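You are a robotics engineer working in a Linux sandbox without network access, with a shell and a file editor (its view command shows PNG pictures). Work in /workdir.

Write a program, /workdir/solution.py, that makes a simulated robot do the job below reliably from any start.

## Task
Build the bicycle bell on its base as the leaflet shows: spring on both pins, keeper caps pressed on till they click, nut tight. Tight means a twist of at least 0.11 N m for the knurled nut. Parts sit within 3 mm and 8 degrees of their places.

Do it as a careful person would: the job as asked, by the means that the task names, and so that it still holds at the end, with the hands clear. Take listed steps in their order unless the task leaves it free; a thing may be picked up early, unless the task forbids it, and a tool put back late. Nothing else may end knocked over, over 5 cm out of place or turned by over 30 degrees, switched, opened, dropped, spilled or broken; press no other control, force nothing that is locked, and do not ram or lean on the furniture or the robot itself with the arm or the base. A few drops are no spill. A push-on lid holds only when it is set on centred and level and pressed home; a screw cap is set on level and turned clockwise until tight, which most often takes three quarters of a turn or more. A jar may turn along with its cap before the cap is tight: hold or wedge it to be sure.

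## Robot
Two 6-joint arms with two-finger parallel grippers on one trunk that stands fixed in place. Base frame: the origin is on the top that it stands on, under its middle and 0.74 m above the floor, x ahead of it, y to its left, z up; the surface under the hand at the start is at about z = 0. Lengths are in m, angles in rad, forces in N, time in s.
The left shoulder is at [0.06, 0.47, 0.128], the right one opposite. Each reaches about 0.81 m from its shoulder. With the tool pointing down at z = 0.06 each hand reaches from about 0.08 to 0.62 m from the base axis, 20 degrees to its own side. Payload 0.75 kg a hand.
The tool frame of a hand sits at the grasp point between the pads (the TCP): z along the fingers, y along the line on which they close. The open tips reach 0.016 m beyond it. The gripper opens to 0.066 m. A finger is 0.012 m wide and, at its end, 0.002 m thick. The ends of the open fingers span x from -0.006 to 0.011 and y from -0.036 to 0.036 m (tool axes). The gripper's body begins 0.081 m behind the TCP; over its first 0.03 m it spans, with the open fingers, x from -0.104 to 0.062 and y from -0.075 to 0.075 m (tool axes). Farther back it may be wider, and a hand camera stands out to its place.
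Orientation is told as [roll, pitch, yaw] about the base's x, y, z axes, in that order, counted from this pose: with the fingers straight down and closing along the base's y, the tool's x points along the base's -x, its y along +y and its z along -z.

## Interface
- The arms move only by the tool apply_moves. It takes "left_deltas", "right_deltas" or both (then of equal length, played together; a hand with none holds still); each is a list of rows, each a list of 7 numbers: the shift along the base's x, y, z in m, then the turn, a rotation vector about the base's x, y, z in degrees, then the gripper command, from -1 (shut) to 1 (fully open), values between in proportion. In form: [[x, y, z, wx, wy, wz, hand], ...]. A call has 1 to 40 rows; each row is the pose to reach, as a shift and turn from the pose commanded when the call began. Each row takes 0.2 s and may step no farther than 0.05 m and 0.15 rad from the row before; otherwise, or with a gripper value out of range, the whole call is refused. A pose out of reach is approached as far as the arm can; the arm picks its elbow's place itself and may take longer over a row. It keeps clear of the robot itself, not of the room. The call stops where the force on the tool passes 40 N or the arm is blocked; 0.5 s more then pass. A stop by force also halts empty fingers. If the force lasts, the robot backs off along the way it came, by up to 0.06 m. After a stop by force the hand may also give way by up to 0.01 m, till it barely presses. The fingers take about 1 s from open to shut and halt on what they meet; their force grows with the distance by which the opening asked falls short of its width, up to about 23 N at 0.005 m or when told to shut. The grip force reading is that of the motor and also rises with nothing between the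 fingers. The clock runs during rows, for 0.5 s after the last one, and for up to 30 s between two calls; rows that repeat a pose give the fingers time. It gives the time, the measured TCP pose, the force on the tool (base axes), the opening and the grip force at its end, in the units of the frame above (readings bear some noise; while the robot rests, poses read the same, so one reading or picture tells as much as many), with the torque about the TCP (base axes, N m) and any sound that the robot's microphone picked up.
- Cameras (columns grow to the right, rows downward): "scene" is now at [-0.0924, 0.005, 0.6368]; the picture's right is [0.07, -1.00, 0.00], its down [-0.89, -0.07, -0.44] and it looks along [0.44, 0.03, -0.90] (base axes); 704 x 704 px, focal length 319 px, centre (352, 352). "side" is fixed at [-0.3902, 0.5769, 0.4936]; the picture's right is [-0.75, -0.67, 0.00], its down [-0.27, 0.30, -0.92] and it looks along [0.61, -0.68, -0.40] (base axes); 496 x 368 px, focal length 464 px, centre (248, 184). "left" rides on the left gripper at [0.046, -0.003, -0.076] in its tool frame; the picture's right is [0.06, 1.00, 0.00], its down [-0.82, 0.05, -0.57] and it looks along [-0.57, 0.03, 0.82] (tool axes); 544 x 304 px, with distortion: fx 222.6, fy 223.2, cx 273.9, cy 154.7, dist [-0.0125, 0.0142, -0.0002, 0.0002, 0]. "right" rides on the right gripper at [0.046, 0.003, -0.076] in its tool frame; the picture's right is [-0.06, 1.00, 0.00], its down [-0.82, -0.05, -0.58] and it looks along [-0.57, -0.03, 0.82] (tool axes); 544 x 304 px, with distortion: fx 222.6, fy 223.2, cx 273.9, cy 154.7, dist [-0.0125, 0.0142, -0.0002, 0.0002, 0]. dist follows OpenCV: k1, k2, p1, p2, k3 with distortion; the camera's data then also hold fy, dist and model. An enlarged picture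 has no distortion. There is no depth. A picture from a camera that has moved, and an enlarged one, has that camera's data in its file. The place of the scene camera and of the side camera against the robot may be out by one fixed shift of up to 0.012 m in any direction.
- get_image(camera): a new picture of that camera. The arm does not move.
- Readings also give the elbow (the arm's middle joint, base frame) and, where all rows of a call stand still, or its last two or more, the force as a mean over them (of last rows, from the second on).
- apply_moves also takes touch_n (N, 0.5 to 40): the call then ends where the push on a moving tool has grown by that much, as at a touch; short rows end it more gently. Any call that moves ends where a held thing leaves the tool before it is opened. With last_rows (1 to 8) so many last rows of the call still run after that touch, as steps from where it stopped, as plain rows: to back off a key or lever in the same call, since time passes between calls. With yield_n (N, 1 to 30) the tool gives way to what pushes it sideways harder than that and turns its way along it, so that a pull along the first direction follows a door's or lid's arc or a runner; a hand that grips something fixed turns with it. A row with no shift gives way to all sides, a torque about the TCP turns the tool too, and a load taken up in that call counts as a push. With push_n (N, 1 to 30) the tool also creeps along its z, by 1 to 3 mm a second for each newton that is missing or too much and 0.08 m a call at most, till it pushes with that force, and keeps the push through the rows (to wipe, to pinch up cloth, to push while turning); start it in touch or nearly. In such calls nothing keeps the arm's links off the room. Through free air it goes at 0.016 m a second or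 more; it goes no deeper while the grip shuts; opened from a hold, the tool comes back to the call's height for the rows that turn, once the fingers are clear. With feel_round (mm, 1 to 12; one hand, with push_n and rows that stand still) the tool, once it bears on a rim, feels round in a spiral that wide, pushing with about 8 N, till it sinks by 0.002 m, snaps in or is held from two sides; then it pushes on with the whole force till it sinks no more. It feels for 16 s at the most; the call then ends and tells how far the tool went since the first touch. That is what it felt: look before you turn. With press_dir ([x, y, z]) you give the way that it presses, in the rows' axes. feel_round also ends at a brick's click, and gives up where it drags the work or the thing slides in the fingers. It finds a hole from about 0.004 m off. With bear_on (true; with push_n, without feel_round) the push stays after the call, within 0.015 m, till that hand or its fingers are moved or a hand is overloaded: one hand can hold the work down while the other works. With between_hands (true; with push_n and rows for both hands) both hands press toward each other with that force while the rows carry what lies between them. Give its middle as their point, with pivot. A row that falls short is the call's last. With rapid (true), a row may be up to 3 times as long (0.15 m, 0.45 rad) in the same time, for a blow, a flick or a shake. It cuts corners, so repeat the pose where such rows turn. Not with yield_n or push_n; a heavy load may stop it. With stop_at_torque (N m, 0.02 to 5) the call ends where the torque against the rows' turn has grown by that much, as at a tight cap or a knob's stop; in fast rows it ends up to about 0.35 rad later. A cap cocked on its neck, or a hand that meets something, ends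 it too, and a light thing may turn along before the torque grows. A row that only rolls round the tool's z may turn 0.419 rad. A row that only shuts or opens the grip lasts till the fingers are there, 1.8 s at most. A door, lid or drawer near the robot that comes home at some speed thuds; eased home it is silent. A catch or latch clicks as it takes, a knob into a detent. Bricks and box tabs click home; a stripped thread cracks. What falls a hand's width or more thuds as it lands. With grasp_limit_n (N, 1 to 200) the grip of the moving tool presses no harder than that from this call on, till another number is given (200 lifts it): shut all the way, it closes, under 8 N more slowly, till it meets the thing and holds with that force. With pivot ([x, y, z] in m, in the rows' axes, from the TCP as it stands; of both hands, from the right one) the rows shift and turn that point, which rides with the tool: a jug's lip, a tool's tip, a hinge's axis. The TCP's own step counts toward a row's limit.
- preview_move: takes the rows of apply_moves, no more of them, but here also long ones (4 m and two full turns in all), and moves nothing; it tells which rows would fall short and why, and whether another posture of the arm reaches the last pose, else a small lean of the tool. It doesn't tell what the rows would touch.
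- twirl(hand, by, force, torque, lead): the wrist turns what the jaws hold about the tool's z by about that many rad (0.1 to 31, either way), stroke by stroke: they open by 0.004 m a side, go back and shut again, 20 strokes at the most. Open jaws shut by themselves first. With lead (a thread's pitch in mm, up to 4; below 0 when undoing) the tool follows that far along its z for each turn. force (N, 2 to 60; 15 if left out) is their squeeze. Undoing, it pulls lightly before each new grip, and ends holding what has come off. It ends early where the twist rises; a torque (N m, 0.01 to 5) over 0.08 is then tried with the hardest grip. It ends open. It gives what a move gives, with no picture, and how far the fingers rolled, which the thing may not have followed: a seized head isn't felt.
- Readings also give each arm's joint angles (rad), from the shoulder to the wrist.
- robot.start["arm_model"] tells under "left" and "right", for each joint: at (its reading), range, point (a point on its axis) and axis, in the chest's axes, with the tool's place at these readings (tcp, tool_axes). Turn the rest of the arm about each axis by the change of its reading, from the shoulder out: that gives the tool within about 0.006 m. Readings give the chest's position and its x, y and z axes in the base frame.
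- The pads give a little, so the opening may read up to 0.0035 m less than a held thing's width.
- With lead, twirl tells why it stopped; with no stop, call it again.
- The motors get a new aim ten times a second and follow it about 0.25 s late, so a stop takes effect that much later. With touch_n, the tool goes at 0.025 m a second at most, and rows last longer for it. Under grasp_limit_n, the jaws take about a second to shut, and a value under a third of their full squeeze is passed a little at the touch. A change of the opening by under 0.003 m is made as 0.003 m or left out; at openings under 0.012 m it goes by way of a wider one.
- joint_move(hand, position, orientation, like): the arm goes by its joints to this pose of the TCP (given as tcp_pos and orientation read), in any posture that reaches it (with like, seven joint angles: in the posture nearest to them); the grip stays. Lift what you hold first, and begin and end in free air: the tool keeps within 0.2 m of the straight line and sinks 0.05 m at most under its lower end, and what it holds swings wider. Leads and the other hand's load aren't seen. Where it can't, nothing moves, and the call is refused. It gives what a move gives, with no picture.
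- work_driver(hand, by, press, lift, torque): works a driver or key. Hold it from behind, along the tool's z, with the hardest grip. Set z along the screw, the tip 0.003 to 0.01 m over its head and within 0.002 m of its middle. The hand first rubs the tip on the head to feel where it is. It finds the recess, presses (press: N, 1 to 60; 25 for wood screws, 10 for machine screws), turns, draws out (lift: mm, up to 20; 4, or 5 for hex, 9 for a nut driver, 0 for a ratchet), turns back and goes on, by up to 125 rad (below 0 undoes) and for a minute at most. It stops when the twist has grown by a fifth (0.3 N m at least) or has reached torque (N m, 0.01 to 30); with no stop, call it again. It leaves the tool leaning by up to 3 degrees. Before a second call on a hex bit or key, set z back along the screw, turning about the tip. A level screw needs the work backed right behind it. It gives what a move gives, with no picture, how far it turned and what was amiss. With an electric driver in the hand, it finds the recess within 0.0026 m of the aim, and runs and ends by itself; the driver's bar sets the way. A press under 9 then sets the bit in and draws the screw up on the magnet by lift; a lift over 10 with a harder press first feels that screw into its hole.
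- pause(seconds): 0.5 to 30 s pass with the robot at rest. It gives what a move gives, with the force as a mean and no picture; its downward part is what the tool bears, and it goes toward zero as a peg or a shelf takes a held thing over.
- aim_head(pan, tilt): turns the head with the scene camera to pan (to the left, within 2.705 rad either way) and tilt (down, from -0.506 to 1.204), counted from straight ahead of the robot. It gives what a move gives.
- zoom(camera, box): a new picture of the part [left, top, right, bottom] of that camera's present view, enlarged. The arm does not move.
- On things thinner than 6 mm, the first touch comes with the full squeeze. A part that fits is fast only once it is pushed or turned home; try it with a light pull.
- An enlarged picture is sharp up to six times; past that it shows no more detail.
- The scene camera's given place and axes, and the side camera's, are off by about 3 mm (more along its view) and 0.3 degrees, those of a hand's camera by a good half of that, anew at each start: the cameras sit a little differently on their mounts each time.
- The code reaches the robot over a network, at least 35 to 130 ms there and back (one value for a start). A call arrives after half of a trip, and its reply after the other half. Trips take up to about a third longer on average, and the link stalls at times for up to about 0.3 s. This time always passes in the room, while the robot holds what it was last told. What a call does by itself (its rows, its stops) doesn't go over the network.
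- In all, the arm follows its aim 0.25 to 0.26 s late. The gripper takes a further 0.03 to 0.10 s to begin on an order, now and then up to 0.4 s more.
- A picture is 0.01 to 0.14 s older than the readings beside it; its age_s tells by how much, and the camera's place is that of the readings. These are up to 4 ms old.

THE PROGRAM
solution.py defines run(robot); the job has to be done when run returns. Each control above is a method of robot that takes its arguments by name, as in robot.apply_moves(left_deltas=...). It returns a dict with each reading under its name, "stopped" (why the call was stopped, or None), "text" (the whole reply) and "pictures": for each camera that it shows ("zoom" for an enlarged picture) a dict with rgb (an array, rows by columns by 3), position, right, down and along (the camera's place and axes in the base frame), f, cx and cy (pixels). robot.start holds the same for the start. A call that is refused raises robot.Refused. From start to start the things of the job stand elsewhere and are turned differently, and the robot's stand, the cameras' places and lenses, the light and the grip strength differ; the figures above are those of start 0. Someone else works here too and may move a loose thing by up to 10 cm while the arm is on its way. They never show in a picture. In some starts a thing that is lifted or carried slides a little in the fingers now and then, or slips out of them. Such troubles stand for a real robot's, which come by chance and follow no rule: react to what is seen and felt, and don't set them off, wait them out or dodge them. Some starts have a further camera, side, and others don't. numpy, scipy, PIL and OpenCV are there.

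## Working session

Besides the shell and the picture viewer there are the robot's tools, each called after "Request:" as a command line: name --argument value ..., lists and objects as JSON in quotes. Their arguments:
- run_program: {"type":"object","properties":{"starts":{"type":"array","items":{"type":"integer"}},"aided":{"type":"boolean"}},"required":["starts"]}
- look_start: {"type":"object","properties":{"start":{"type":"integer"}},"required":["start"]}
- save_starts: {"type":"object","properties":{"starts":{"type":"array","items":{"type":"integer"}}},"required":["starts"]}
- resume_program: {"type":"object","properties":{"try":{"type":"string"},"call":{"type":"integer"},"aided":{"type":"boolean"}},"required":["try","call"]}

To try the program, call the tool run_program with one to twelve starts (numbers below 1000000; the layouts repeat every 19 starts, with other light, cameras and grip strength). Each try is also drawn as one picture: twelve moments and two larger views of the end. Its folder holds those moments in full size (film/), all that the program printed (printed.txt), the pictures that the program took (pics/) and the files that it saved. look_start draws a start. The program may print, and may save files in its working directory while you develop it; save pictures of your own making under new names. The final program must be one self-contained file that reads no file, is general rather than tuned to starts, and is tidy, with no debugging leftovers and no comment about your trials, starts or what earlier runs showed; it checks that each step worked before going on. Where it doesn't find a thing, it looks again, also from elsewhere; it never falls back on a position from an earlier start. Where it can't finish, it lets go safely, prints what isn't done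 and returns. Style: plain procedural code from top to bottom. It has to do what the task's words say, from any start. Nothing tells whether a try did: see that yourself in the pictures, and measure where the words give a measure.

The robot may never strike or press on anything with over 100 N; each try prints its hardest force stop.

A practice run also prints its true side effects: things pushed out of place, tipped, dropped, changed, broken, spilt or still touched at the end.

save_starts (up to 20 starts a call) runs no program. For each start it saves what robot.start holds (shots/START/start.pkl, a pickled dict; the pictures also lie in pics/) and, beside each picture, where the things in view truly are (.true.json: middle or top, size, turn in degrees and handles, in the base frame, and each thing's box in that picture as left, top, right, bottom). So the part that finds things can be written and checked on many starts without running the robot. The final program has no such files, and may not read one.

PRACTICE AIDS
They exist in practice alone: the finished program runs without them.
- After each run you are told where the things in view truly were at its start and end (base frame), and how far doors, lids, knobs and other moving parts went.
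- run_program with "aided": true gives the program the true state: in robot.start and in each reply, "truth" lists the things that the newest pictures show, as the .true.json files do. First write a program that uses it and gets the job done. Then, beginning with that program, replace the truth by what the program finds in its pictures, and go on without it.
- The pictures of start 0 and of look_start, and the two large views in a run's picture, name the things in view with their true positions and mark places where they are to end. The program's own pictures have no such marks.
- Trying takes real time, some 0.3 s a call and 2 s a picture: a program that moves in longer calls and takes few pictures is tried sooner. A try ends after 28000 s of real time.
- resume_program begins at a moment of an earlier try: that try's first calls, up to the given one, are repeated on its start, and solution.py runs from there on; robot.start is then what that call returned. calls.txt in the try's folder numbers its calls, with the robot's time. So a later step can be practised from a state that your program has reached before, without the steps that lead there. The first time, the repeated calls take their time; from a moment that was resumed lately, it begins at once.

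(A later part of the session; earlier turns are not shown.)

```bash
cd /workdir; cat src/00_head.py src/10_geom.py src/20_shapes.py
```

```text
import itertools
import math

import cv2
import numpy as np
from scipy.spatial import ConvexHull
from scipy.spatial.transform import Rotation

MM = 0.001



class Mishap(Exception):
    """A step did not work."""


def require(condition, complaint):
    if not condition:
        raise Mishap(complaint)

# ---------------------------------------------------------------- poses

def turn(vector):
    """Rotation matrix of a rotation vector."""
    return cv2.Rodrigues(np.asarray(vector, float))[0]


def turn_of(matrix):
    """Rotation vector of a rotation matrix."""
    return Rotation.from_matrix(matrix[:3, :3]).as_rotvec()


def pose(position=(0, 0, 0), rotation=None):
    result = np.eye(4)
    result[:3, 3] = position
    if rotation is not None:
        result[:3, :3] = rotation
    return result


def spun(x=0.0, y=0.0, z=0.0):
    """Pose that only turns, by a rotation vector in degrees."""
    return pose(rotation=turn(np.radians([x, y, z])))


def inverse(frame):
    return pose(-frame[:3, :3].T @ frame[:3, 3], frame[:3, :3].T)


def carry(frame, points):
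    return np.asarray(points) @ frame[:3, :3].T + frame[:3, 3]


def shifted(frame, shift):
    return pose(frame[:3, 3] + shift, frame[:3, :3])


def nudged(frame, step):
    """The frame shifted and turned about its own origin, in the outer axes."""
    return pose(frame[:3, 3] + step[:3], turn(step[3:]) @ frame[:3, :3])


def gap(start, end):
    """The step with which nudged() takes start to end."""
    return np.r_[end[:3, 3] - start[:3, 3], turn_of(end[:3, :3] @ start[:3, :3].T)]


def norm(vector):
    return float(np.linalg.norm(vector))


def unit(vectors):
    return vectors / (np.linalg.norm(vectors, axis=-1, keepdims=True) + 1e-12)


def lean_of(frame):
    """Angle in degrees between the frame's z and straight up."""
    return math.degrees(math.acos(np.clip(frame[2, 2], -1, 1)))


def yaw_of(frame):
    return math.degrees(math.atan2(frame[1, 0] - frame[0, 1], frame[0, 0] + frame[1, 1]))


def wrapped(angle, period=360.0):
    return (angle + period / 2) % period - period / 2


# ---------------------------------------------------------------- shapes
# A shape holds points on its sharp edges (with tangents), cones and smooth hulls whose
# outlines depend on the view, and convex solids for hiding and collision. Sizes are given in mm.

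def new_shape(step=0.6):
    return dict(step=step, points=[], tangents=[], probes=[], cones=[], hulls=[], solids=[])


def add_edge(shape, points, tangents, probes):
    shape["points"].append(points * MM)
    shape["tangents"].append(unit(tangents))
    shape["probes"].append(probes * MM)


def add_solid(shape, corners):
    corners = np.asarray(corners, float) * MM
    hull, middle = ConvexHull(corners), corners.mean(0)
    radius = np.linalg.norm(corners - middle, axis=1).max()
    spacing = np.clip(radius / 10, 1.2 * MM, 10 * MM)
    skin = np.concatenate([np.linspace(corners[a], corners[b], int(norm(corners[a] - corners[b]) / spacing) + 2)
                           for face in hull.simplices for a, b in zip(face, np.roll(face, 1))])
    skin = skin[np.unique(np.round(skin / spacing), axis=0, return_index=True)[1]]
    shape["solids"].append(dict(planes=np.unique(hull.equations.round(7), axis=0), corners=corners, skin=skin,
                                middle=middle, radius=radius))


def round_points(x, y, radius, z, count, start=0.0, end=360.0):
    angles = np.radians(start + (end - start) * (np.arange(count) + 0.5) / count)
    return np.c_[x + radius * np.cos(angles), y + radius * np.sin(angles), np.full(count, z)]


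def add_circle(shape, x, y, radius, z, side=0, start=0.0, end=360.0):
    """A round edge; side is +1 for an upper edge, -1 for a lower one and 0 for a bore's mouth."""
    count = max(12, int(math.radians(end - start) * round(radius) / shape["step"]))
    points = round_points(x, y, radius, z, count, start, end)
    outward = unit(points - [x, y, z])
    probes = points + 0.2 * (outward - [0, 0, side]) if side else points + [0, 0, 1e3]
    add_edge(shape, points, np.cross([0, 0, 1], outward), probes)


def add_line(shape, start, end, probe=(0, 0, 1e3)):
    start, end = np.asarray(start, float), np.asarray(end, float)
    count = max(1, int(round(norm(end - start)) / shape["step"]))
    points = start + (end - start) * ((np.arange(count) + 0.5) / count)[:, None]
    add_edge(shape, points, np.tile(end - start, (count, 1)), points + probe)


def add_lathe(shape, x, y, profile):
    """A turned body; the profile lists (radius, height) from the bottom up."""
    for index, (radius, z) in enumerate(profile):
        rises = index + 1 < len(profile) and profile[index + 1][1] > z
        add_circle(shape, x, y, radius, z, -1 if rises else 1)
        if rises:
            upper, top = profile[index + 1]
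            shape["cones"].append((np.eye(3), *np.array([x, y, radius, z, upper, top]) * MM))
            add_solid(shape, np.r_[round_points(x, y, radius, z, 16), round_points(x, y, upper, top, 16)])


def add_tube(shape, radius, start, end, z):
    """A cylinder that lies along x."""
    axes = np.array([[0, 1, 0], [0, 0, 1], [1, 0, 0]], float)
    shape["cones"].append((axes, *np.array([0, z, radius, start, radius, end]) * MM))
    add_solid(shape, np.r_[round_points(0, z, radius, start, 12), round_points(0, z, radius, end, 12)] @ axes)


def add_prism(shape, outline, bottom, top, solid=True, posts=True):
    """An upright prism over a counter-clockwise outline."""
    outline = np.asarray(outline, float)
    for here, there in zip(outline, np.roll(outline, -1, 0)):
        outward = 0.2 * unit(np.array([there[1] - here[1], here[0] - there[0]]))
        add_line(shape, [*here, top], [*there, top], [*outward, -0.2])
        add_line(shape, [*here, bottom], [*there, bottom], [*outward, 0.2])
        if posts:
            add_line(shape, [*here, bottom], [*here, top], [*outward, 0])
    if solid:
        add_solid(shape, [[*corner, z] for corner in outline for z in (bottom, top)])


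def add_smooth(shape, profile):
    """A smooth convex turned body, of which only the outline shows."""
    shape["hulls"].append(np.concatenate([round_points(0, 0, r, z, 120) for r, z in profile]) * MM)
    add_solid(shape, np.concatenate([round_points(0, 0, r - 0.2, z, 16) for r, z in profile[::2]]))


def bar(angle, near, far, half, half_far=None):
    """Outline of a bar that points away from the origin at an angle in degrees."""
    half_far = half if half_far is None else half_far
    corners = np.array([[near, -half], [far, -half_far], [far, half_far], [near, half]])
    return corners @ spun(z=angle)[:2, :2].T


def box(left, right, front, back):
    return [[left, front], [right, front], [right, back], [left, back]]


def teeth(count, root, tip, phase, foot=0.33, crest=0.12):
    offsets = np.array([-foot, -crest, crest, foot])
    angles = ((np.arange(count)[:, None] + offsets) * 2 * np.pi / count).ravel() + math.radians(phase)
    return np.tile([root, tip, tip, root], count)[:, None] * np.c_[np.cos(angles), np.sin(angles)]


def depth_in(solid, points):
    """How deep each point lies in the solid; negative outside."""
    return -(points @ solid["planes"][:, :3].T + solid["planes"][:, 3]).max(1)


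def finish(shape):
    """Joins the edge lists and drops the edges that a neighbouring solid makes flush."""
    points, tangents, probes = (np.concatenate(shape[key]) for key in ("points", "tangents", "probes"))
    keep = np.ones(len(points), bool)
    for solid in shape["solids"]:
        keep &= depth_in(solid, probes) < 0
    shape.update(points=points[keep], tangents=tangents[keep], probes=None)
    return shape


def hidden(shape, frame, eye, points, slack=0.0):
    """Which of the points the shape at this frame hides from the eye."""
    local = inverse(frame)
    eye, points = carry(local, eye), carry(local, points)
    rays = unit(eye - points)
    points = points + 0.3 * MM * rays
    result = np.zeros(len(points), bool)
    for solid in shape["solids"]:
        apart = np.linalg.norm(np.cross(solid["middle"] - points, rays), axis=1)
        near = np.flatnonzero((apart < solid["radius"] + slack) & ~result)
        if len(near):
            normals = solid["planes"][:, :3].T
            outside = points[near] @ normals + solid["planes"][:, 3] + 0.04 * MM - slack
            rates = rays[near] @ normals
            reach = -outside / np.where(np.abs(rates) < 1e-9, 1e-9, rates)
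            enters = np.where(rates < -1e-9, reach, 0).max(1).clip(0)
            leaves = np.where(rates >= -1e-9, reach, np.inf).min(1)
            result[near] = enters < leaves
    return result


def outlines(shape, eye):
    """Points and tangents of all edges and outlines for an eye in the shape's own frame."""
    points, tangents = [shape["points"]], [shape["tangents"]]
    for axes, x, y, r0, z0, r1, z1 in shape["cones"]:
        ex, ey, ez = axes @ eye
        cosine = (r0 + (r1 - r0) * (ez - z0) / (z1 - z0)) / max(math.hypot(ex - x, ey - y), 1e-9)
        if abs(cosine) < 0.98:
            count = max(1, int(round((z1 - z0) / MM) / shape["step"]))
            for sign in (-1, 1):
                angle = math.atan2(ey - y, ex - x) + sign * math.acos(cosine)
                c, s = math.cos(angle), math.sin(angle)
                low, high = np.array([[x + r0 * c, y + r0 * s, z0], [x + r1 * c, y + r1 * s, z1]]) @ axes
                points.append(low + (high - low) * ((np.arange(count) + 0.5) / count)[:, None])
                tangents.append(np.tile(unit(high - low), (count, 1)))
    for cloud in shape["hulls"]:
        along = unit(cloud.mean(0) - eye)
        first = unit(np.cross(along, [0.31, 0.95, 0.02]))
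        angles = np.linspace(0, 2 * np.pi, 120, endpoint=False)[:, None]
        ways = np.cos(angles) * first + np.sin(angles) * np.cross(along, first)
        flat = (cloud - eye) / ((cloud - eye) @ along)[:, None]
        points.append(cloud[(flat @ ways.T).argmax(0)])
        tangents.append(np.cross(along, ways))
    return np.concatenate(points), np.concatenate(tangents)

# The bell's frame: origin in the middle of the dish's floor, x toward the stand's blue block.
DISH_HEIGHT = 78 * MM
SHOULDER_HEIGHT, POST_HEIGHT = 33 * MM, 52 * MM
LEVER_PIN, GEAR_PIN, SPRING_PIN = (-23.0, -2.0), (0.0, 20.5), (17.0, -20.0)
PIN_ON_LEVER = (7.2, -15.4)


def add_pin(shape, x, y, radius, bottom, top):
    add_lathe(shape, x, y, [(radius, bottom), (radius, top - 1.5), (radius / 2, top)])


def with_bore(shape, radius):
    """Finishes a part with a blind bore in its underside, which tells which way up it lies."""
    bore = new_shape(0.4)
    add_circle(bore, 0, 0, radius, 0)
    add_circle(shape, 0, 0, radius, 0)
    return dict(finish(shape), bore=dict(finish(bore), solids=shape["solids"]))


def add_post(shape):
    add_lathe(shape, 0, 0, [(4.5, 0), (4.5, 32.3), (4.0, 33)])
    add_lathe(shape, 0, 0, [(2.5, 33), (2.5, 50.7), (1.5, 51.9)])


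def post_shape():
    shape = new_shape(0.9)
    add_post(shape)
    return finish(shape)


def add_dish(shape):
    add_lathe(shape, 0, 0, [(37, -3), (37, 0)])
    start, end = 230.0, 545.0
    for radius, z in ((37, 4), (35.5, 4), (35.5, 0)):
        add_circle(shape, 0, 0, radius, z, 0, start, end)
    angles = np.linspace(start, end, 19)
    for first, second in zip(angles, angles[1:]):
        feet = [bar(angle, 0, radius, 0)[1] for angle in (first, second) for radius in (35.95, 37.3)]
        add_solid(shape, [[*foot, z] for foot in feet for z in (-0.5, 4)])
    for angle in (start, end):
        inner, outer = bar(angle, 35.5, 37, 0)[:2]
        add_line(shape, [*inner, 4], [*outer, 4])
        add_line(shape, [*outer, 0], [*outer, 4])
    add_post(shape)
    add_pin(shape, *LEVER_PIN, 2.0, 0, 9.2)
    add_pin(shape, *GEAR_PIN, 2.0, 0, 9.2)
    add_lathe(shape, *SPRING_PIN, [(3.6, 0), (3.6, 2.6)])
    add_pin(shape, *SPRING_PIN, 1.5, 2.6, 8.5)


def dish_shape():
    shape = new_shape(0.9)
    add_dish(shape)
    return finish(shape)


def stand_shape():
    shape = new_shape(1.5)
    add_dish(shape)
    add_tube(shape, 11, -42, 80, -16)
    add_prism(shape, box(51, 73, -17, 17), -72, -1)
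    add_prism(shape, box(23, 101, -44, 44), -78, -72)
    shape["solids"][-1]["flat"] = True
    for x, y in box(30, 94, -37, 37):
        add_lathe(shape, x, y, [(4.3, -72), (4.3, -71.5)])
    return finish(shape)


def lever_shape():
    shape = new_shape(0.6)
    add_lathe(shape, 0, 0, [(6, 0), (6, 8.5)])
    add_circle(shape, 0, 0, 2.2, 8.5)
    for angle, length in ((228.0, 35.2), (295.1, 17.0)):
        outline = bar(angle, 0, length, 3.85)
        add_prism(shape, outline, 0, 2.5, posts=False)
        add_lathe(shape, *outline[1:3].mean(0), [(3.85, 0), (3.85, 2.5)])
    add_pin(shape, *PIN_ON_LEVER, 1.5, 2.5, 8.5)
    add_prism(shape, bar(54.1, 3, 26.8, 0.8, 6.7), 0, 2.5, posts=False)
    add_prism(shape, bar(228.0, 31.7, 48.6, 2.4), 1.0, 16)
    return finish(shape)


def spring_shape():
    shape = new_shape(0.4)
    for x in (-16.6, 16.6):
        add_circle(shape, x, 0, 3.3, 0.4)
        add_circle(shape, x, 0, 2.25, 0.4)
        add_solid(shape, np.r_[round_points(x, 0, 3.3, -0.4, 12), round_points(x, 0, 3.3, 0.4, 12)])
    add_tube(shape, 2.8, -11, 11, 0)
    return dict(finish(shape), step=1.8)


def gear_shape():
    shape = new_shape(0.5)
    add_prism(shape, teeth(22, 11.43, 13.14, 0, 0.4, 0.13), 4.0, 8.5, solid=False, posts=False)
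    add_circle(shape, 0, 0, 2.2, 8.5)
    add_solid(shape, np.r_[round_points(0, 0, 12, 4.3, 22), round_points(0, 0, 12, 8.5, 22)])
    add_solid(shape, np.r_[round_points(0, 0, 5, 0, 12), round_points(0, 0, 5, 4.3, 12)])
    add_circle(shape, 0, 0, 2.2, 0)
    return finish(shape)


def rotor_shape():
    shape = new_shape(0.6)
    add_solid(shape, np.r_[round_points(0, 0, 7.3, 0, 12), round_points(0, 0, 7.3, 9, 12)])
    add_lathe(shape, 0, 0, [(7, 9), (7, 26)])
    add_circle(shape, 0, 0, 4.8, 26)
    add_prism(shape, bar(0, -21, 21, 4), 10.5, 13.5, posts=False)
    for x in (-21, 21):
        add_lathe(shape, x, 0, [(7.5, 10.5), (7.5, 13.5)])
        add_lathe(shape, x, 0, [(2.7, 13.5), (2.7, 17.5)])
        add_pin(shape, x, 0, 2.0, 17.5, 23)
    return finish(shape)


def ring_shape():
    shape = new_shape(0.5)
    add_lathe(shape, 0, 0, [(9, 0.3), (9, 2.7), (8.7, 3)])
    add_circle(shape, 0, 0, 3.5, 3)
    return finish(shape)


def cap_shape():
    shape = new_shape(0.4)
    add_lathe(shape, 0, 0, [(6, 0), (6, 7), (5, 8)])
    return with_bore(shape, 2.2)


def dome_shape():
    shape = new_shape(0.8)
    add_smooth(shape, [(40, 0)] + [(40 * math.cos(a), 3 + 23 * math.sin(a))
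                                   for a in np.radians([0, 10, 20, 30, 40, 50, 60, 73])])
    add_lathe(shape, 0, 0, [(12, 25), (12, 34), (11, 35)])
    add_circle(shape, 0, 0, 2.8, 35)
    return finish(shape)


def crown_shape():
    """The top of the seated dome's knob, with the end of the post."""
    shape = new_shape(1.0)
    add_lathe(shape, 0, 0, [(12, 33), (12, 34), (11, 35)])
    shape["points"], shape["tangents"], shape["probes"] = (shape[key][1:] for key in ("points", "tangents", "probes"))
    shape["step"] = 0.25
    add_circle(shape, 0, 0, 2.8, 35)
    add_lathe(shape, 0, 0, [(2.5, 35), (2.5, 40.7), (1.5, 41.9)])
    return finish(shape)


def nut_shape():
    shape = new_shape(0.5)
    add_lathe(shape, 0, 0, [(8, 0), (8, 9)])
    add_smooth(shape, [(7.4 * math.cos(a), 9 + 4.8 * math.sin(a)) for a in np.radians([0, 15, 30, 45, 60, 75, 88])])
    return with_bore(shape, 2.6)


def finger_corners(opening, side, back):
    """The corners of a finger's cross-section so many mm behind its tip, in the grip frame."""
    inner, outer = opening / MM / 2 + 0.1 * back, opening / MM / 2 + 1.75 + 0.42 * back
    near, far = 4.92 + 0.21 * back, -4.92 - 0.37 * back
    return np.array([[x, side * y, -back] for x, y in ((near, inner), (near, outer), (far, outer), (far, inner))])


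def fingers_shape(opening):
    """Both fingers in the grip frame: the tool's axes, with the origin midway between the tips."""
    shape = new_shape(0.7)
    for side in (-1, 1):
        tip, middle = finger_corners(opening, side, 0), finger_corners(opening, side, 26)
        for index in range(4):
            add_line(shape, tip[index], tip[index - 1])
            add_line(shape, tip[index], middle[index])
        add_solid(shape, np.r_[tip, finger_corners(opening, side, 70)])
    return finish(shape)



BOARD_TOP = 14 * MM


def board_shape(pegs, marks):
    """A board with its pegs (x, y, radius, top) and the four places that stand out on it."""
    shape = new_shape(3.0)
    add_prism(shape, box(-105, 105, -95, 95), 0, BOARD_TOP / MM, posts=False)
    shape["solids"][-1]["flat"] = True
    for x, y, radius, top in pegs:
        add_lathe(shape, x, y, [(radius, BOARD_TOP / MM), (radius, top)])
    shape["marks"] = np.array(marks) * MM
    return finish(shape)


def gear_board_shape():
    rests = [(x, 45, 2.0, 22) for x in range(38, 63, 4)]
    pegs = [(-40, 45, 8.5, 23), (-57, 26, 4.5, 23), (-55, -50, 8, 23), (35, -50, 9, 19), (35, -50, 4, 32)]
    return board_shape(pegs + rests, [(-50, 34), (50, 45), (-55, -50), (35, -50)])


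def dome_board_shape():
    pegs = [(-70, -55, 7.5, 23), (-15, -55, 7.5, 23), (35, -55, 5, 20), (80, -55, 5, 20)]
    return board_shape(pegs, [peg[:2] for peg in pegs])


def leaflet_shape():
    """A wedge, with the origin in the middle of its front foot and x pointing into it."""
    shape = new_shape(10)
    add_line(shape, [0, -210, 1], [0, 210, 1])
    add_solid(shape, [[x, y, z] for x, z in ((0, 0), (195, 0), (195, 270), (180, 270)) for y in (-210, 210)])
    return finish(shape)


def new_part(kind, shape, colour, width, band, floor, entry, period=0.0, **more):
    """A part and its way of being held (all in mm).

    The fingers close on the width around the height band, with their tips no lower than floor.
    Its bore meets the pin at the height entry above its seat. It looks the same after a turn by period,
    which is 0 if it is round. Its seat lies on its host, or else in the dish; rest is its place on a board."""
    corners = np.concatenate([solid["corners"] for solid in shape["solids"]])
    middle = (corners.min(0) + corners.max(0)) / 2
    return {"kind": kind, "name": kind, "shape": shape, "colour": colour, "width": width * MM, "band": band * MM,
            "floor": floor * MM, "entry": entry * MM, "period": period, "corners": corners, "middle": middle,
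            "radius": np.linalg.norm(corners - middle, axis=1).max(),
            "host": None, "rest": None, "drop": 0.4 * MM, "squeeze": 200, "frame": None, "sure": False,
            "built": False, "decoys": [], **more}


def parts_in_order():
    """The parts in the order of the leaflet."""
    lever = new_part("lever", lever_shape(), "red", 12, 6.3, 3.4, 9.2, 360, seat=(*LEVER_PIN, 0), rest=(0, -40, 45, 23))
    spring = new_part("spring", spring_shape(), "grey", 39.8, 0, -1.8, 5.4, 180, host=lever, rest=(0, 50, 45, 25),
                      drop=2.6 * MM, squeeze=6)
    gear = new_part("gear", gear_shape(), "grey", 25.5, 6.3, 3.6, 9.2, 360 / 22, seat=(*GEAR_PIN, 0), rest=(0, -55, -50, 23))
    rotor = new_part("rotor", rotor_shape(), "blue", 14, 21, 15.5, 52, 180, seat=(0, 0, 0))
    rings = [new_part("ring", ring_shape(), "grey", 18, 1.5, -1.5, 9.5, name=name + " ring", host=rotor,
                      seat=(x, 0, 13.5), rest=(1, peg, -55, 23)) for name, x, peg in (("first", -21, -70), ("second", 21, -15))]
    caps = [new_part("cap", cap_shape(), "grey", 12, 4.5, 1.5, 5.5, name=name + " cap", host=rotor,
                     seat=(x, 0, 17.5), rest=(1, peg, -55, 20)) for name, x, peg in (("first", -21, 35), ("second", 21, 80))]
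    dome = new_part("dome", dome_shape(), "gold", 24, 30.5, 27, 17, seat=(0, 0, 10))
    nut = new_part("nut", nut_shape(), "grey", 16, 5, 1.5, 7, host=dome, seat=(0, 0, 35))
    return [lever, spring, gear, rotor, *rings, *caps, dome, nut]
```

```bash
cd /workdir; cat src/30_fit.py src/40_arm.py src/50_clear.py
```

```text
# ---------------------------------------------------------------- fitting shapes to pictures

def prepared(picture):
    """Adds the camera's pose and the colour gradients to a picture."""
    axes = np.array([picture["right"], picture["down"], picture["along"]]).T
    view = dict(picture, frame=pose(picture["position"], Rotation.from_matrix(axes).as_matrix()))
    smooth = cv2.GaussianBlur(picture["rgb"].astype(np.float32), (0, 0), 0.9)
    gain = 1.0 / (cv2.blur(smooth.mean(2), (9, 9)) + 60.0)[..., None]
    view["smooth"] = smooth
    view["gx"] = cv2.Sobel(smooth, cv2.CV_32F, 1, 0, scale=0.125) * gain
    view["gy"] = cv2.Sobel(smooth, cv2.CV_32F, 0, 1, scale=0.125) * gain
    view["grain"] = max(0.003, float(np.median(np.sqrt((view["gx"][::3, ::3] ** 2).sum(2)))))
    return view


def project(view, points):
    local = carry(inverse(view["frame"]), points)
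    return local[..., :2] / local[..., 2:].clip(1e-3) * view["f"] + [view["cx"], view["cy"]] - 0.5


def sight(view, pixels):
    """Directions of the lines of sight through pixels."""
    flat = (np.asarray(pixels, float) + 0.5 - [view["cx"], view["cy"]]) / view["f"]
    return unit(np.concatenate([flat, np.ones_like(flat[..., :1])], -1) @ view["frame"][:3, :3].T)


def at_height(view, pixels, height):
    rays, eye = sight(view, pixels), view["frame"][:3, 3]
    return eye + rays * (height - eye[2]) / rays[..., 2:]


def seen_edges(shape, frame, view, covers=(), border=2):
    """The shape's edge points that show in a view: their numbers, places, pixels and normals."""
    eye = view["frame"][:3, 3]
    points, tangents = outlines(shape, carry(inverse(frame), eye))
    points, tangents = carry(frame, points), tangents @ frame[:3, :3].T
    pixels = project(view, points)
    ways = project(view, points + 0.1 * MM * tangents) - pixels
    height, width = view["rgb"].shape[:2]
    lengths = np.linalg.norm(ways, axis=1) * np.linalg.norm(points - eye, axis=1) / (0.1 * MM * view["f"])
    keep = np.flatnonzero((pixels > border).all(1) & (pixels < [width - 1 - border, height - 1 - border]).all(1)
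                          & (lengths > 0.3))
    keep = keep[~hidden(shape, frame, eye, points[keep])]
    for cover, place, slack in covers:
        keep = keep[~hidden(cover, place, eye, points[keep], slack)]
    return keep, points[keep], pixels[keep], unit(ways[keep]) @ [[0, 1], [-1, 0]]


def edge_peaks(view, pixels, normals, reach):
    """Offsets and strengths (0 to 1) of the picture's edges along each normal."""
    steps = np.arange(-reach - 1, reach + 2, dtype=np.float32)
    ways = normals @ [[0, -1], [1, 0]]
    spots = (pixels[:, None] + steps[None, :, None] * normals[:, None]).astype(np.float32)
    gx = gy = 0
    for slide in (-1.5, 0.0, 1.5):
        grid = spots + (slide * ways[:, None]).astype(np.float32)
        gx = gx + cv2.remap(view["gx"], grid, None, cv2.INTER_LINEAR) / 3
        gy = gy + cv2.remap(view["gy"], grid, None, cv2.INTER_LINEAR) / 3
    across = np.linalg.norm(gx * normals[:, None, :1] + gy * normals[:, None, 1:], axis=2)
    along = np.linalg.norm(gx * ways[:, None, :1] + gy * ways[:, None, 1:], axis=2)
    before, here, after = across[:, :-2], across[:, 1:-1], across[:, 2:]
    offsets = steps[1:-1] + 0.5 * (before - after) / np.minimum(before - 2 * here + after, -1e-9)
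    excess = (here - 2.0 * along[:, 1:-1] - view["grain"]).clip(0)
    peaks = (here > before) & (here >= after)
    return np.where(peaks, offsets, 0), peaks * excess / (excess + 0.012)


def edge_slopes(view, origin, points, normals):
    """How each edge moves along its normal, in pixels, when the shape is nudged."""
    local = carry(inverse(view["frame"]), points)
    slopes = np.c_[normals, -(normals * local[:, :2]).sum(1) / local[:, 2]] * view["f"] / local[:, 2:]
    slopes = slopes @ view["frame"][:3, :3].T
    return np.c_[slopes, np.cross(points - origin, slopes)]


def spread(across, up, tilt, yaw):
    """Covariance of a pose from spreads in mm and degrees."""
    return np.diag(np.r_[np.array([across, across, up]) * MM, np.radians([tilt, tilt, yaw])] ** 2)


def refine(shape, frame, views, prior, covariance, covers=(), widths=(4.0, 2.0, 1.0, 0.7)):
    """Pulls the shape's edges onto the pictures' edges. Gives the frame, the match and its covariance."""
    stiffness = np.linalg.inv(covariance)
    match, hessian = 0.0, stiffness
    for width in widths:
        found = []
        for view in views:
            _, points, pixels, normals = seen_edges(shape, frame, view, covers)
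            if len(points):
                found.append((edge_slopes(view, frame[:3, 3], points, normals),
                              *edge_peaks(view, pixels, normals, int(2.5 * width + 1.5))))
        if sum(len(item[0]) for item in found) < 12:
            return frame, 0.0, covariance
        slopes, offsets, strengths = (np.concatenate(items) for items in zip(*found))
        step, off_prior = np.zeros(6), gap(prior, frame)
        for _ in range(5):
            misses = offsets - (slopes @ step)[:, None]
            pulls = strengths * np.exp(-0.5 * (misses / width) ** 2)
            totals = pulls.sum(1)
            aims = (pulls * offsets).sum(1) / (totals + 1e-9)
            weights = totals / (totals + 0.3) * min(0.5, 100 / len(slopes)) / width ** 2
            hessian = slopes.T @ (weights[:, None] * slopes) + stiffness
            step = np.linalg.solve(hessian, slopes.T @ (weights * aims) - stiffness @ off_prior)
        match = float(pulls.max(1).mean())
        frame = nudged(frame, step)
    return frame, match, np.linalg.inv(hessian)


def edge_maps(view):
    """For each of twelve directions, how strong an edge lies near each pixel."""
    if "maps" not in view:
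        gx, gy = view["gx"], view["gy"]
        xx, xy, yy = (gx * gx).sum(2), (gx * gy).sum(2), (gy * gy).sum(2)
        view["maps"] = []
        for angle in np.arange(12) * np.pi / 12:
            c, s = math.cos(angle), math.sin(angle)
            across = (c * c * xx + 2 * c * s * xy + s * s * yy).clip(0)
            excess = (np.sqrt(across) - 1.5 * np.sqrt((xx + yy - across).clip(0)) - 1.5 * view["grain"]).clip(0)
            near = cv2.GaussianBlur(cv2.dilate(excess / (excess + 0.015), np.ones((3, 3), np.uint8)), (0, 0), 1.0)
            view["maps"].append(near - 0.6 * cv2.blur(near, (21, 21)))
    return view["maps"]


def slide(shape, frame, view, reach, covers=(), count=1):
    """Slides the shape's edges over the picture, up to reach pixels. Gives the best scores and pixel shifts."""
    _, _, pixels, normals = seen_edges(shape, frame, view, covers, border=-reach // 2)
    if len(pixels) < 12:
        return []
    chosen = np.linspace(0, len(pixels) - 1, min(len(pixels), 300)).astype(int)
    bins = np.round(np.arctan2(normals[chosen, 1], normals[chosen, 0]) * 12 / np.pi).astype(int) % 12
    maps, (height, width) = edge_maps(view), view["rgb"].shape[:2]
    scores = np.zeros((2 * reach + 1, 2 * reach + 1), np.float32)
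    for (u, v), index in zip(np.round(pixels[chosen]).astype(int) - reach, bins):
        left, top = max(u, 0), max(v, 0)
        right, bottom = min(u + 2 * reach + 1, width), min(v + 2 * reach + 1, height)
        if right > left and bottom > top:
            scores[top - v:bottom - v, left - u:right - u] += maps[index][top:bottom, left:right]
    best = []
    for _ in range(count):
        _, score, _, spot = cv2.minMaxLoc(scores)
        best.append((score / len(chosen), np.array(spot) - reach))
        cv2.circle(scores, spot, 6, -1e3, -1)
    return best


def moved_in_view(frame, view, shift, covariance):
    """The likeliest shift of the frame that moves its image by so many pixels."""
    origin = frame[:3, 3]
    start, eye = project(view, origin), view["frame"][:3, 3]
    ray = sight(view, start + shift)
    stiffness = np.linalg.inv(covariance[:3, :3])
    return shifted(frame, eye + ray * (ray @ stiffness @ (origin - eye)) / (ray @ stiffness @ ray) - origin)


def fits_near(shape, guesses, views, covariance, reach, covers=(), tries=3):
    """The likeliest fits near the guessed frames, searched within reach (m) in the first view."""
    view, starts = views[0], []
    for guess in guesses:
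        pixels = int(np.clip(reach * view["f"] / norm(guess[:3, 3] - view["frame"][:3, 3]), 3, 200))
        for score, shift in slide(shape, guess, view, pixels, covers, 2):
            starts.append((score, moved_in_view(guess, view, shift, covariance)))
    starts.sort(key=lambda item: -item[0])
    return [refine(shape, start, views, start, covariance, covers)
            for score, start in starts[:tries] if score >= 0.6 * starts[0][0]] or [(guesses[0], 0.0, covariance)]


def locate(*arguments):
    """The best of those fits: its frame, its match and its covariance."""
    return max(fits_near(*arguments), key=lambda item: item[1])


# ---------------------------------------------------------------- moving the arms
# Friction and gravity keep the tool some millimetres off its command. The offset is steady while
# the tool goes down, so exact places are reached from above, and each hand learns its offset on the way.

JOINTS = [0, 1, 3, 4, 5, 6]
DOWN = np.diag([-1.0, 1.0, -1.0])
UP = np.array([0.0, 0.0, 1.0])
FULL_OPENING = 0.066
WAIST_PLAY = 0.0028
JOINT_PLAY = np.array([0.0, 0.015, 0.009, 0.0, 0.004, 0.0])


def new_hand(robot, name):
    model = robot.start["arm_model"][name]
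    at, points = np.array(model["at"])[JOINTS], np.array(model["point"])[JOINTS]
    upper = points[2] - points[1]
    side = 1 if name == "left" else -1
    hand = dict(
        robot=robot, name=name, side=side, grip=1.0, held=None, parked=False,
        shoulder=points[1] + robot.start["chest position"], sense=np.sign(model["axis"][0][2]),
        links=(norm(upper), norm(points[4] - points[2]), norm(model["tcp"] - points[4])),
        bend=math.atan2(np.cross(model["axis"][1], UP) @ upper, upper[2]) - at[1],
        limits=np.array(model["range"])[JOINTS],
        lead=np.zeros(6), play=np.zeros(3), clicked=False, match=0.0, lean=np.eye(3), offset=np.zeros(3), at_bell=np.zeros(3),
        tips=np.array([0, 0, 0.016]))
    take_readings(hand, robot.start)
    hand["command"] = hand["read"].copy()
    return hand


def arm_pose(hand, angles):
    """The tool's pose, the elbow and the wrist at these joint angles."""
    upper, fore, tool = hand["links"]
    waist = turn([0, 0, hand["sense"] * angles[0]])
    elbow = hand["shoulder"] + upper * (waist @ turn([0, angles[1] + hand["bend"], 0]))[:, 2]
    axes = waist @ turn([0, angles[1] + angles[2], 0])
    wrist = elbow + fore * axes[:, 2]
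    axes = axes @ turn([0, 0, hand["sense"] * angles[3]]) @ turn([0, angles[4], 0]) @ turn([0, 0, hand["sense"] * angles[5]])
    return pose(wrist + tool * axes[:, 2], axes), elbow, wrist


def arm_angles(hand, frame):
    """Joint angles for a tool pose; out of reach, the arm is stretched toward it."""
    upper, fore, tool = hand["links"]
    x, y, z = frame[:3, 3] - tool * frame[:3, 2] - hand["shoulder"]
    fold = math.acos(min(1.0, (x * x + y * y + z * z - upper ** 2 - fore ** 2) / (2 * upper * fore)))
    lift = math.atan2(math.hypot(x, y), z) - math.atan2(fore * math.sin(fold), upper + fore * math.cos(fold))
    waist = math.atan2(y, x)
    rest = (turn([0, 0, waist]) @ turn([0, lift + fold, 0])).T @ frame[:3, :3]
    return np.array([hand["sense"] * waist, lift - hand["bend"], fold + hand["bend"],
                     hand["sense"] * math.atan2(rest[1, 2], rest[0, 2]), math.acos(np.clip(rest[2, 2], -1, 1)),
                     hand["sense"] * math.atan2(rest[2, 1], -rest[2, 0])])


def strain(hand, angles):
    """How awkward a posture is: 0 when easy, infinite where the arm cannot work."""
    spare = np.minimum(angles - hand["limits"][:, 0], hand["limits"][:, 1] - angles).min()
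    if spare < 0.05 or angles[2] < 0.6 or angles[4] < 0.4 or abs(angles[3]) > 1.5:
        return math.inf
    return 4 * max(0, 1.05 - angles[2]) + 4 * max(0, 0.25 - spare) + 2 * max(0, 0.8 - angles[4]) + 0.3 * abs(angles[3])


def take_readings(hand, reply):
    name = hand["name"]
    hand["read"] = pose(reply[name + "_tcp_pos"],
                        Rotation.from_euler("xyz", reply[name + "_orientation"]).as_matrix() @ DOWN)
    hand["opening"] = reply[name + "_gripper_width"]
    hand["reply"] = reply
    hand["clicked"] |= any("heard" in line and ("snap" in line or "click" in line) for line in reply["text"].splitlines())
    trace_reply(reply)


def facing(hand, frame):
    """The turn of the waist toward a frame."""
    return turn(UP * math.atan2(*(frame[:3, 3] - hand["shoulder"])[1::-1]))


def true_tool(hand):
    """The tool's pose, corrected by what the hand's camera has shown."""
    waist = facing(hand, hand["read"])
    return pose(hand["read"][:3, 3] + hand["offset"], waist @ hand["lean"] @ waist.T @ hand["read"][:3, :3])


def correct(hand, seen, true):
    """Mends the hand's pose so that what its camera has shown at one frame lies at the true one."""
    tool, waist = true @ inverse(seen) @ true_tool(hand), facing(hand, hand["read"])
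    hand["offset"] = tool[:3, 3] - hand["read"][:3, 3]
    hand["lean"] = waist.T @ tool[:3, :3] @ hand["read"][:3, :3].T @ waist


def grip_frame(hand):
    """The tool's axes, with the origin midway between the fingertips."""
    return true_tool(hand) @ pose(hand["tips"])


def as_read(hand, frame):
    """The tool pose that the readings show when the fingertips are at this frame."""
    tool = shifted(frame @ pose(-hand["tips"]), -hand["offset"])
    waist = facing(hand, tool)
    return pose(tool[:3, 3], waist @ hand["lean"].T @ waist.T @ tool[:3, :3])


def rebase(hand):
    """Guesses the command anew after a call that has changed it by itself."""
    hand["command"], hand["play"] = nudged(hand["read"], hand["lead"]), np.zeros(3)


def send(hand, commands, **options):
    """Plays commanded tool poses, with as many rows between them as the step limits need."""
    poses, last = [], hand["command"]
    for command in commands:
        step = gap(last, command)
        count = max(1, math.ceil(norm(step[:3]) / 0.045), math.ceil(norm(step[3:]) / 0.14))
        poses += [nudged(last, step * (index + 1) / count) for index in range(count)]
        last = command
    hand["parked"] = False
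    while poses:
        steps = np.array([gap(hand["command"], item) for item in poses[:40]])
        count = len(steps) if np.linalg.norm(steps[:, 3:], axis=1).max() < 2.8 else 19
        rows = np.c_[steps[:count, :3], np.degrees(steps[:count, 3:]), np.full(count, hand["grip"])]
        reply = hand["robot"].apply_moves(**{hand["name"] + "_deltas": rows.tolist()}, **options)
        hand["command"], poses = poses[count - 1], poses[count:]
        take_readings(hand, reply)
        if reply["stopped"]:
            hand["lead"] = np.zeros(6)
            rebase(hand)
            raise Mishap(reply["stopped"])
        if "out of reach" in reply["text"]:
            rebase(hand)
            return False
    return True


def set_opening(hand, opening, **options):
    hand["grip"] = float(np.clip(2 * opening / FULL_OPENING - 1, -1, 1))
    send(hand, [hand["command"]], **options)


def sink(hand, frame, point=np.zeros(3), back=UP, last=2.0 * MM, guided=False):
    """Brings the fingertips to a frame from the direction back, in shrinking steps, steering by the readings.

    Where a pin guides the hand, it does not steer. Gives how far short a point of the grip frame ends."""
    goal = carry(frame, point)
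    radius = (goal - hand["shoulder"]) * [1, 1, 0]
    across = unit(np.cross(UP, radius))
    # A stretched arm sinks by more than it is told for as long as its shoulder sticks.
    swing = arm_angles(hand, shifted(hand["read"], MM * UP))[1] - arm_angles(hand, hand["read"])[1]
    excess = float(np.clip(1 + norm(radius) * swing / MM, 1, 3))
    level, step, behind = None, 0.0, 0.0
    for _ in range(30):
        here = grip_frame(hand)
        miss, askew = goal - carry(here, point), gap(here, frame)[3:]
        height = -miss @ back
        miss = miss + height * back
        behind = 0.0 if level is None else max(0.0, behind + 0.8 * step - (level - height))
        if height < 0.4 * last:
            break
        if behind > (6 * MM if guided else 0.018):
            send(hand, [shifted(hand["command"], behind * back)])
            return height
        step = (height if height < 1.4 * last else max(last, min(0.35 * height, 6 * MM if guided else 1))) / excess
        gain = 0.0 if guided else 1.0 if level is None and height > 0.016 else 0.7 if height > 8 * MM else 0.5
        askew = askew * gain * (height > 8 * MM and norm(askew) > 0.006)
        play = across * WAIST_PLAY * norm(radius) * np.clip(miss @ across / (0.8 * MM), -1, 1) * (not guided)
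        shift = gain * miss - step * back + play - hand["play"] - np.cross(askew, here[:3, :3] @ (hand["tips"] + point))
        hand["play"], level = play, height
        if not send(hand, [nudged(hand["command"], np.r_[shift, askew])] * (2 if norm(shift) > 4 * MM else 1)):
            break
        hand["lead"] = np.clip(gap(hand["read"], shifted(hand["command"], -play)), -0.06, 0.06)
        trace('   sink %.1f' % (step * 1e3), np.array([unit(radius), across, UP]) @ (goal - carry(grip_frame(hand), point)) * 1e3, np.degrees(gap(grip_frame(hand), frame)[3:]))
    return (carry(grip_frame(hand), point) - goal) @ back


def rise(hand, distance, way=UP, share=1.0):
    """Draws the hand straight back. The joints' play is taken up first, or the tool would swing aside."""
    start, angles = grip_frame(hand), arm_angles(hand, hand["read"])
    senses = np.clip((arm_angles(hand, shifted(hand["read"], MM * way)) - angles) / (0.3 * MM), -1, 1)
    play = gap(hand["read"], arm_pose(hand, angles + 2 * JOINT_PLAY * senses)[0])
    step = share * play + np.r_[2 * MM * way, 0, 0, 0]
    for _ in range(14):
        send(hand, [nudged(hand["command"], step)] * 2)
        moved = grip_frame(hand)[:3, 3] - start[:3, 3]
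        done = moved @ way
        trace('   rise', moved * 1e3, np.degrees(gap(start, grip_frame(hand))[3:]), hand['reply'][hand['name'] + '_ft_force'])
        if done > distance - 2 * MM:
            break
        step = np.r_[min(distance - done, max(3 * MM, 0.8 * done)) * way - 0.7 * (moved - done * way), 0, 0, 0]
    hand["lead"], hand["play"] = np.clip(gap(hand["read"], hand["command"]), -0.06, 0.06), np.zeros(3)
    return done > 0.6 * distance


def press(hand, force, rows=6, **options):
    """Lets the tool creep down until it pushes with this force. Gives how far it sank."""
    start = hand["read"][2, 3]
    send(hand, [hand["command"]] * rows, push_n=force, press_dir=[0, 0, -1], **options)
    rebase(hand)
    trace('   press', force, (start - hand["read"][2, 3]) * 1e3, hand['reply'][hand['name'] + '_ft_force'])
    return start - hand["read"][2, 3]

# ---------------------------------------------------------------- keeping clear

BODY = np.array([[x, y, z] for x in (-106, 62) for y in (-75, 75) for z in (-175, -96)]) * MM
ARM_RADIUS = 0.05


def robot_shape(hands):
    """The mast and the arms' feet."""
    shape = new_shape(20)
    add_lathe(shape, 0, 0, [(52, 0), (52, 42), (40, 42), (40, 100)])
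    add_solid(shape, np.r_[round_points(0, 0, 25, 90, 12), round_points(-130, 0, 25, 460, 12)])
    for hand in hands:
        add_lathe(shape, *hand["shoulder"][:2] / MM, [(112, 0), (112, 20), (75, 20), (75, 160)])
    return finish(shape)


def obstacles(placed):
    """Joins shapes, given with their frames, to one set of surface points and one of solids."""
    points, planes = [], []
    for shape, frame in placed:
        for solid in shape["solids"]:
            points.append(carry(frame, solid["skin"]))
            normals = solid["planes"][:, :3] @ frame[:3, :3].T
            planes.append(np.c_[normals, solid["planes"][:, 3] - normals @ frame[:3, 3]])
    starts = np.cumsum([0] + [len(item) for item in planes[:-1]])
    return dict(points=np.concatenate(points), planes=np.concatenate(planes), starts=starts)


def room_for(blocks, points):
    """For each point, its distance from the nearest solid or from the table, rather too small than too large."""
    beyond = points @ blocks["planes"][:, :3].T + blocks["planes"][:, 3]
    return np.minimum(np.maximum.reduceat(beyond, blocks["starts"], axis=1).min(1), points[:, 2])


def clearance(blocks, frame, opening):
    """The room around the fingertips, and the room around the rest of the hand, at a grip frame."""
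    local = carry(inverse(frame), blocks["points"])
    x, y, back = local[:, 0], np.abs(local[:, 1]) - opening / 2, -local[:, 2]
    finger = np.maximum.reduce([-back, back - 0.1, 0.1 * back - y, 0.92 * (y - 1.75 * MM - 0.42 * back),
                                0.98 * (x - 4.92 * MM - 0.21 * back), 0.94 * (-x - 4.92 * MM - 0.37 * back)])
    body = np.linalg.norm(np.maximum(BODY[0] - local, local - BODY[-1]).clip(0), axis=1)
    tips = np.r_[finger_corners(opening, -1, 0), finger_corners(opening, 1, 0)] * MM
    room = room_for(blocks, carry(frame, np.r_[tips, BODY]))
    return min(finger.min(), room[:8].min()), min(body.min(), room[8:].min())


def arm_clearance(blocks, hand, angles):
    _, elbow, wrist = arm_pose(hand, angles)
    return room_for(blocks, np.linspace(wrist, elbow, 6)).min() - ARM_RADIUS


def within_limits(hand, angles):
    return np.clip(angles, hand["limits"][:, 0] + 0.07, hand["limits"][:, 1] - 0.07)


def raised(hand, angles, height):
    """The posture with the tool lifted to a height, drawn in as far as the reach asks."""
    frame = arm_pose(hand, angles)[0]
    frame[2, 3] = max(frame[2, 3], height)
    while arm_angles(hand, frame)[2] < 0.6:
        frame[:2, 3] -= 0.01 * unit(frame[:2, 3] - hand["shoulder"][:2])
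    return within_limits(hand, arm_angles(hand, frame))


def along_route(stops, step, eased=False):
    """Postures along straight lines between the stops, at most step (rad) apart."""
    marks = np.r_[0, np.cumsum(np.abs(np.diff(stops, axis=0)).max(1) + 1e-6)]
    shares = np.linspace(0, 1, int((1.5 if eased else 1) * marks[-1] / step) + 3)
    if eased:
        shares = shares * shares * (3 - 2 * shares)
    return np.array([np.interp(shares * marks[-1], marks, column) for column in np.transpose(stops)]).T


def travel_room(blocks, hand, angles):
    frame = arm_pose(hand, angles)[0] @ pose(hand["tips"])
    room = min(*clearance(blocks, frame, hand["opening"]), arm_clearance(blocks, hand, angles))
    if hand["held"]:
        load = np.concatenate([solid["corners"][::3] for solid in hand["held"]["shape"]["solids"]])
        room = min(room, room_for(blocks, carry(frame @ hand["hold"], load)).min())
    return room


def travel(blocks, hand, frame):
    """Takes the fingertips to a frame in free air, by the lowest route that keeps clear."""
    start, goal = arm_angles(hand, hand["read"]), within_limits(hand, arm_angles(hand, as_read(hand, frame)))
    ends = np.array([travel_room(blocks, hand, start), travel_room(blocks, hand, goal)])
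    levels = [arm_pose(hand, angles)[0][2, 3] for angles in (start, goal)]
    best = -math.inf, None
    for first, second in ((0, 0.02), (0.04, 0.04), (0.04, 0.1), (0.1, 0.04), (0.1, 0.1), (0.17, 0.1), (0.1, 0.17), (0.2, 0.2)):
        stops = [start, raised(hand, start, levels[0] + first), raised(hand, goal, levels[1] + second), goal]
        postures = along_route(stops, 0.05)
        apart = np.abs(postures[:, None] - [start, goal]).max(2)
        wanted = np.minimum((ends + 0.05 * apart).min(1) - 3 * MM, 0.04)
        score = min(travel_room(blocks, hand, angles) - room for angles, room in zip(postures, wanted))
        best = max(best, (score, stops), key=lambda item: item[0])
        if score >= 0:
            break
    trace('  travel', hand['name'], first, second, best[0] * 1e3, ends * 1e3)
    commands, reach = [], norm(hand["read"][:2, 3] - hand["shoulder"][:2])
    postures = along_route(best[1], 0.12, eased=True)
    for share, angles in zip(np.linspace(0, 1, len(postures)), postures):
        tool = arm_pose(hand, angles)[0]
        sag = 0.085 * (norm(tool[:2, 3] - hand["shoulder"][:2]) - reach)
        lead = hand["lead"] * (1 - share * np.array([1, 1, 0, 1, 1, 1])) + [0, 0, sag, 0, 0, 0]
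        commands.append(nudged(tool, lead))
    hand["lead"], hand["play"] = lead, np.zeros(3)
    return send(hand, commands[1:] + commands[-1:])


def park(blocks, hand):
    if not hand["parked"]:
        travel(blocks, hand, pose([*hand["shoulder"][:2] + [0.2, 0], 0.23], DOWN))
        hand["parked"] = True
```

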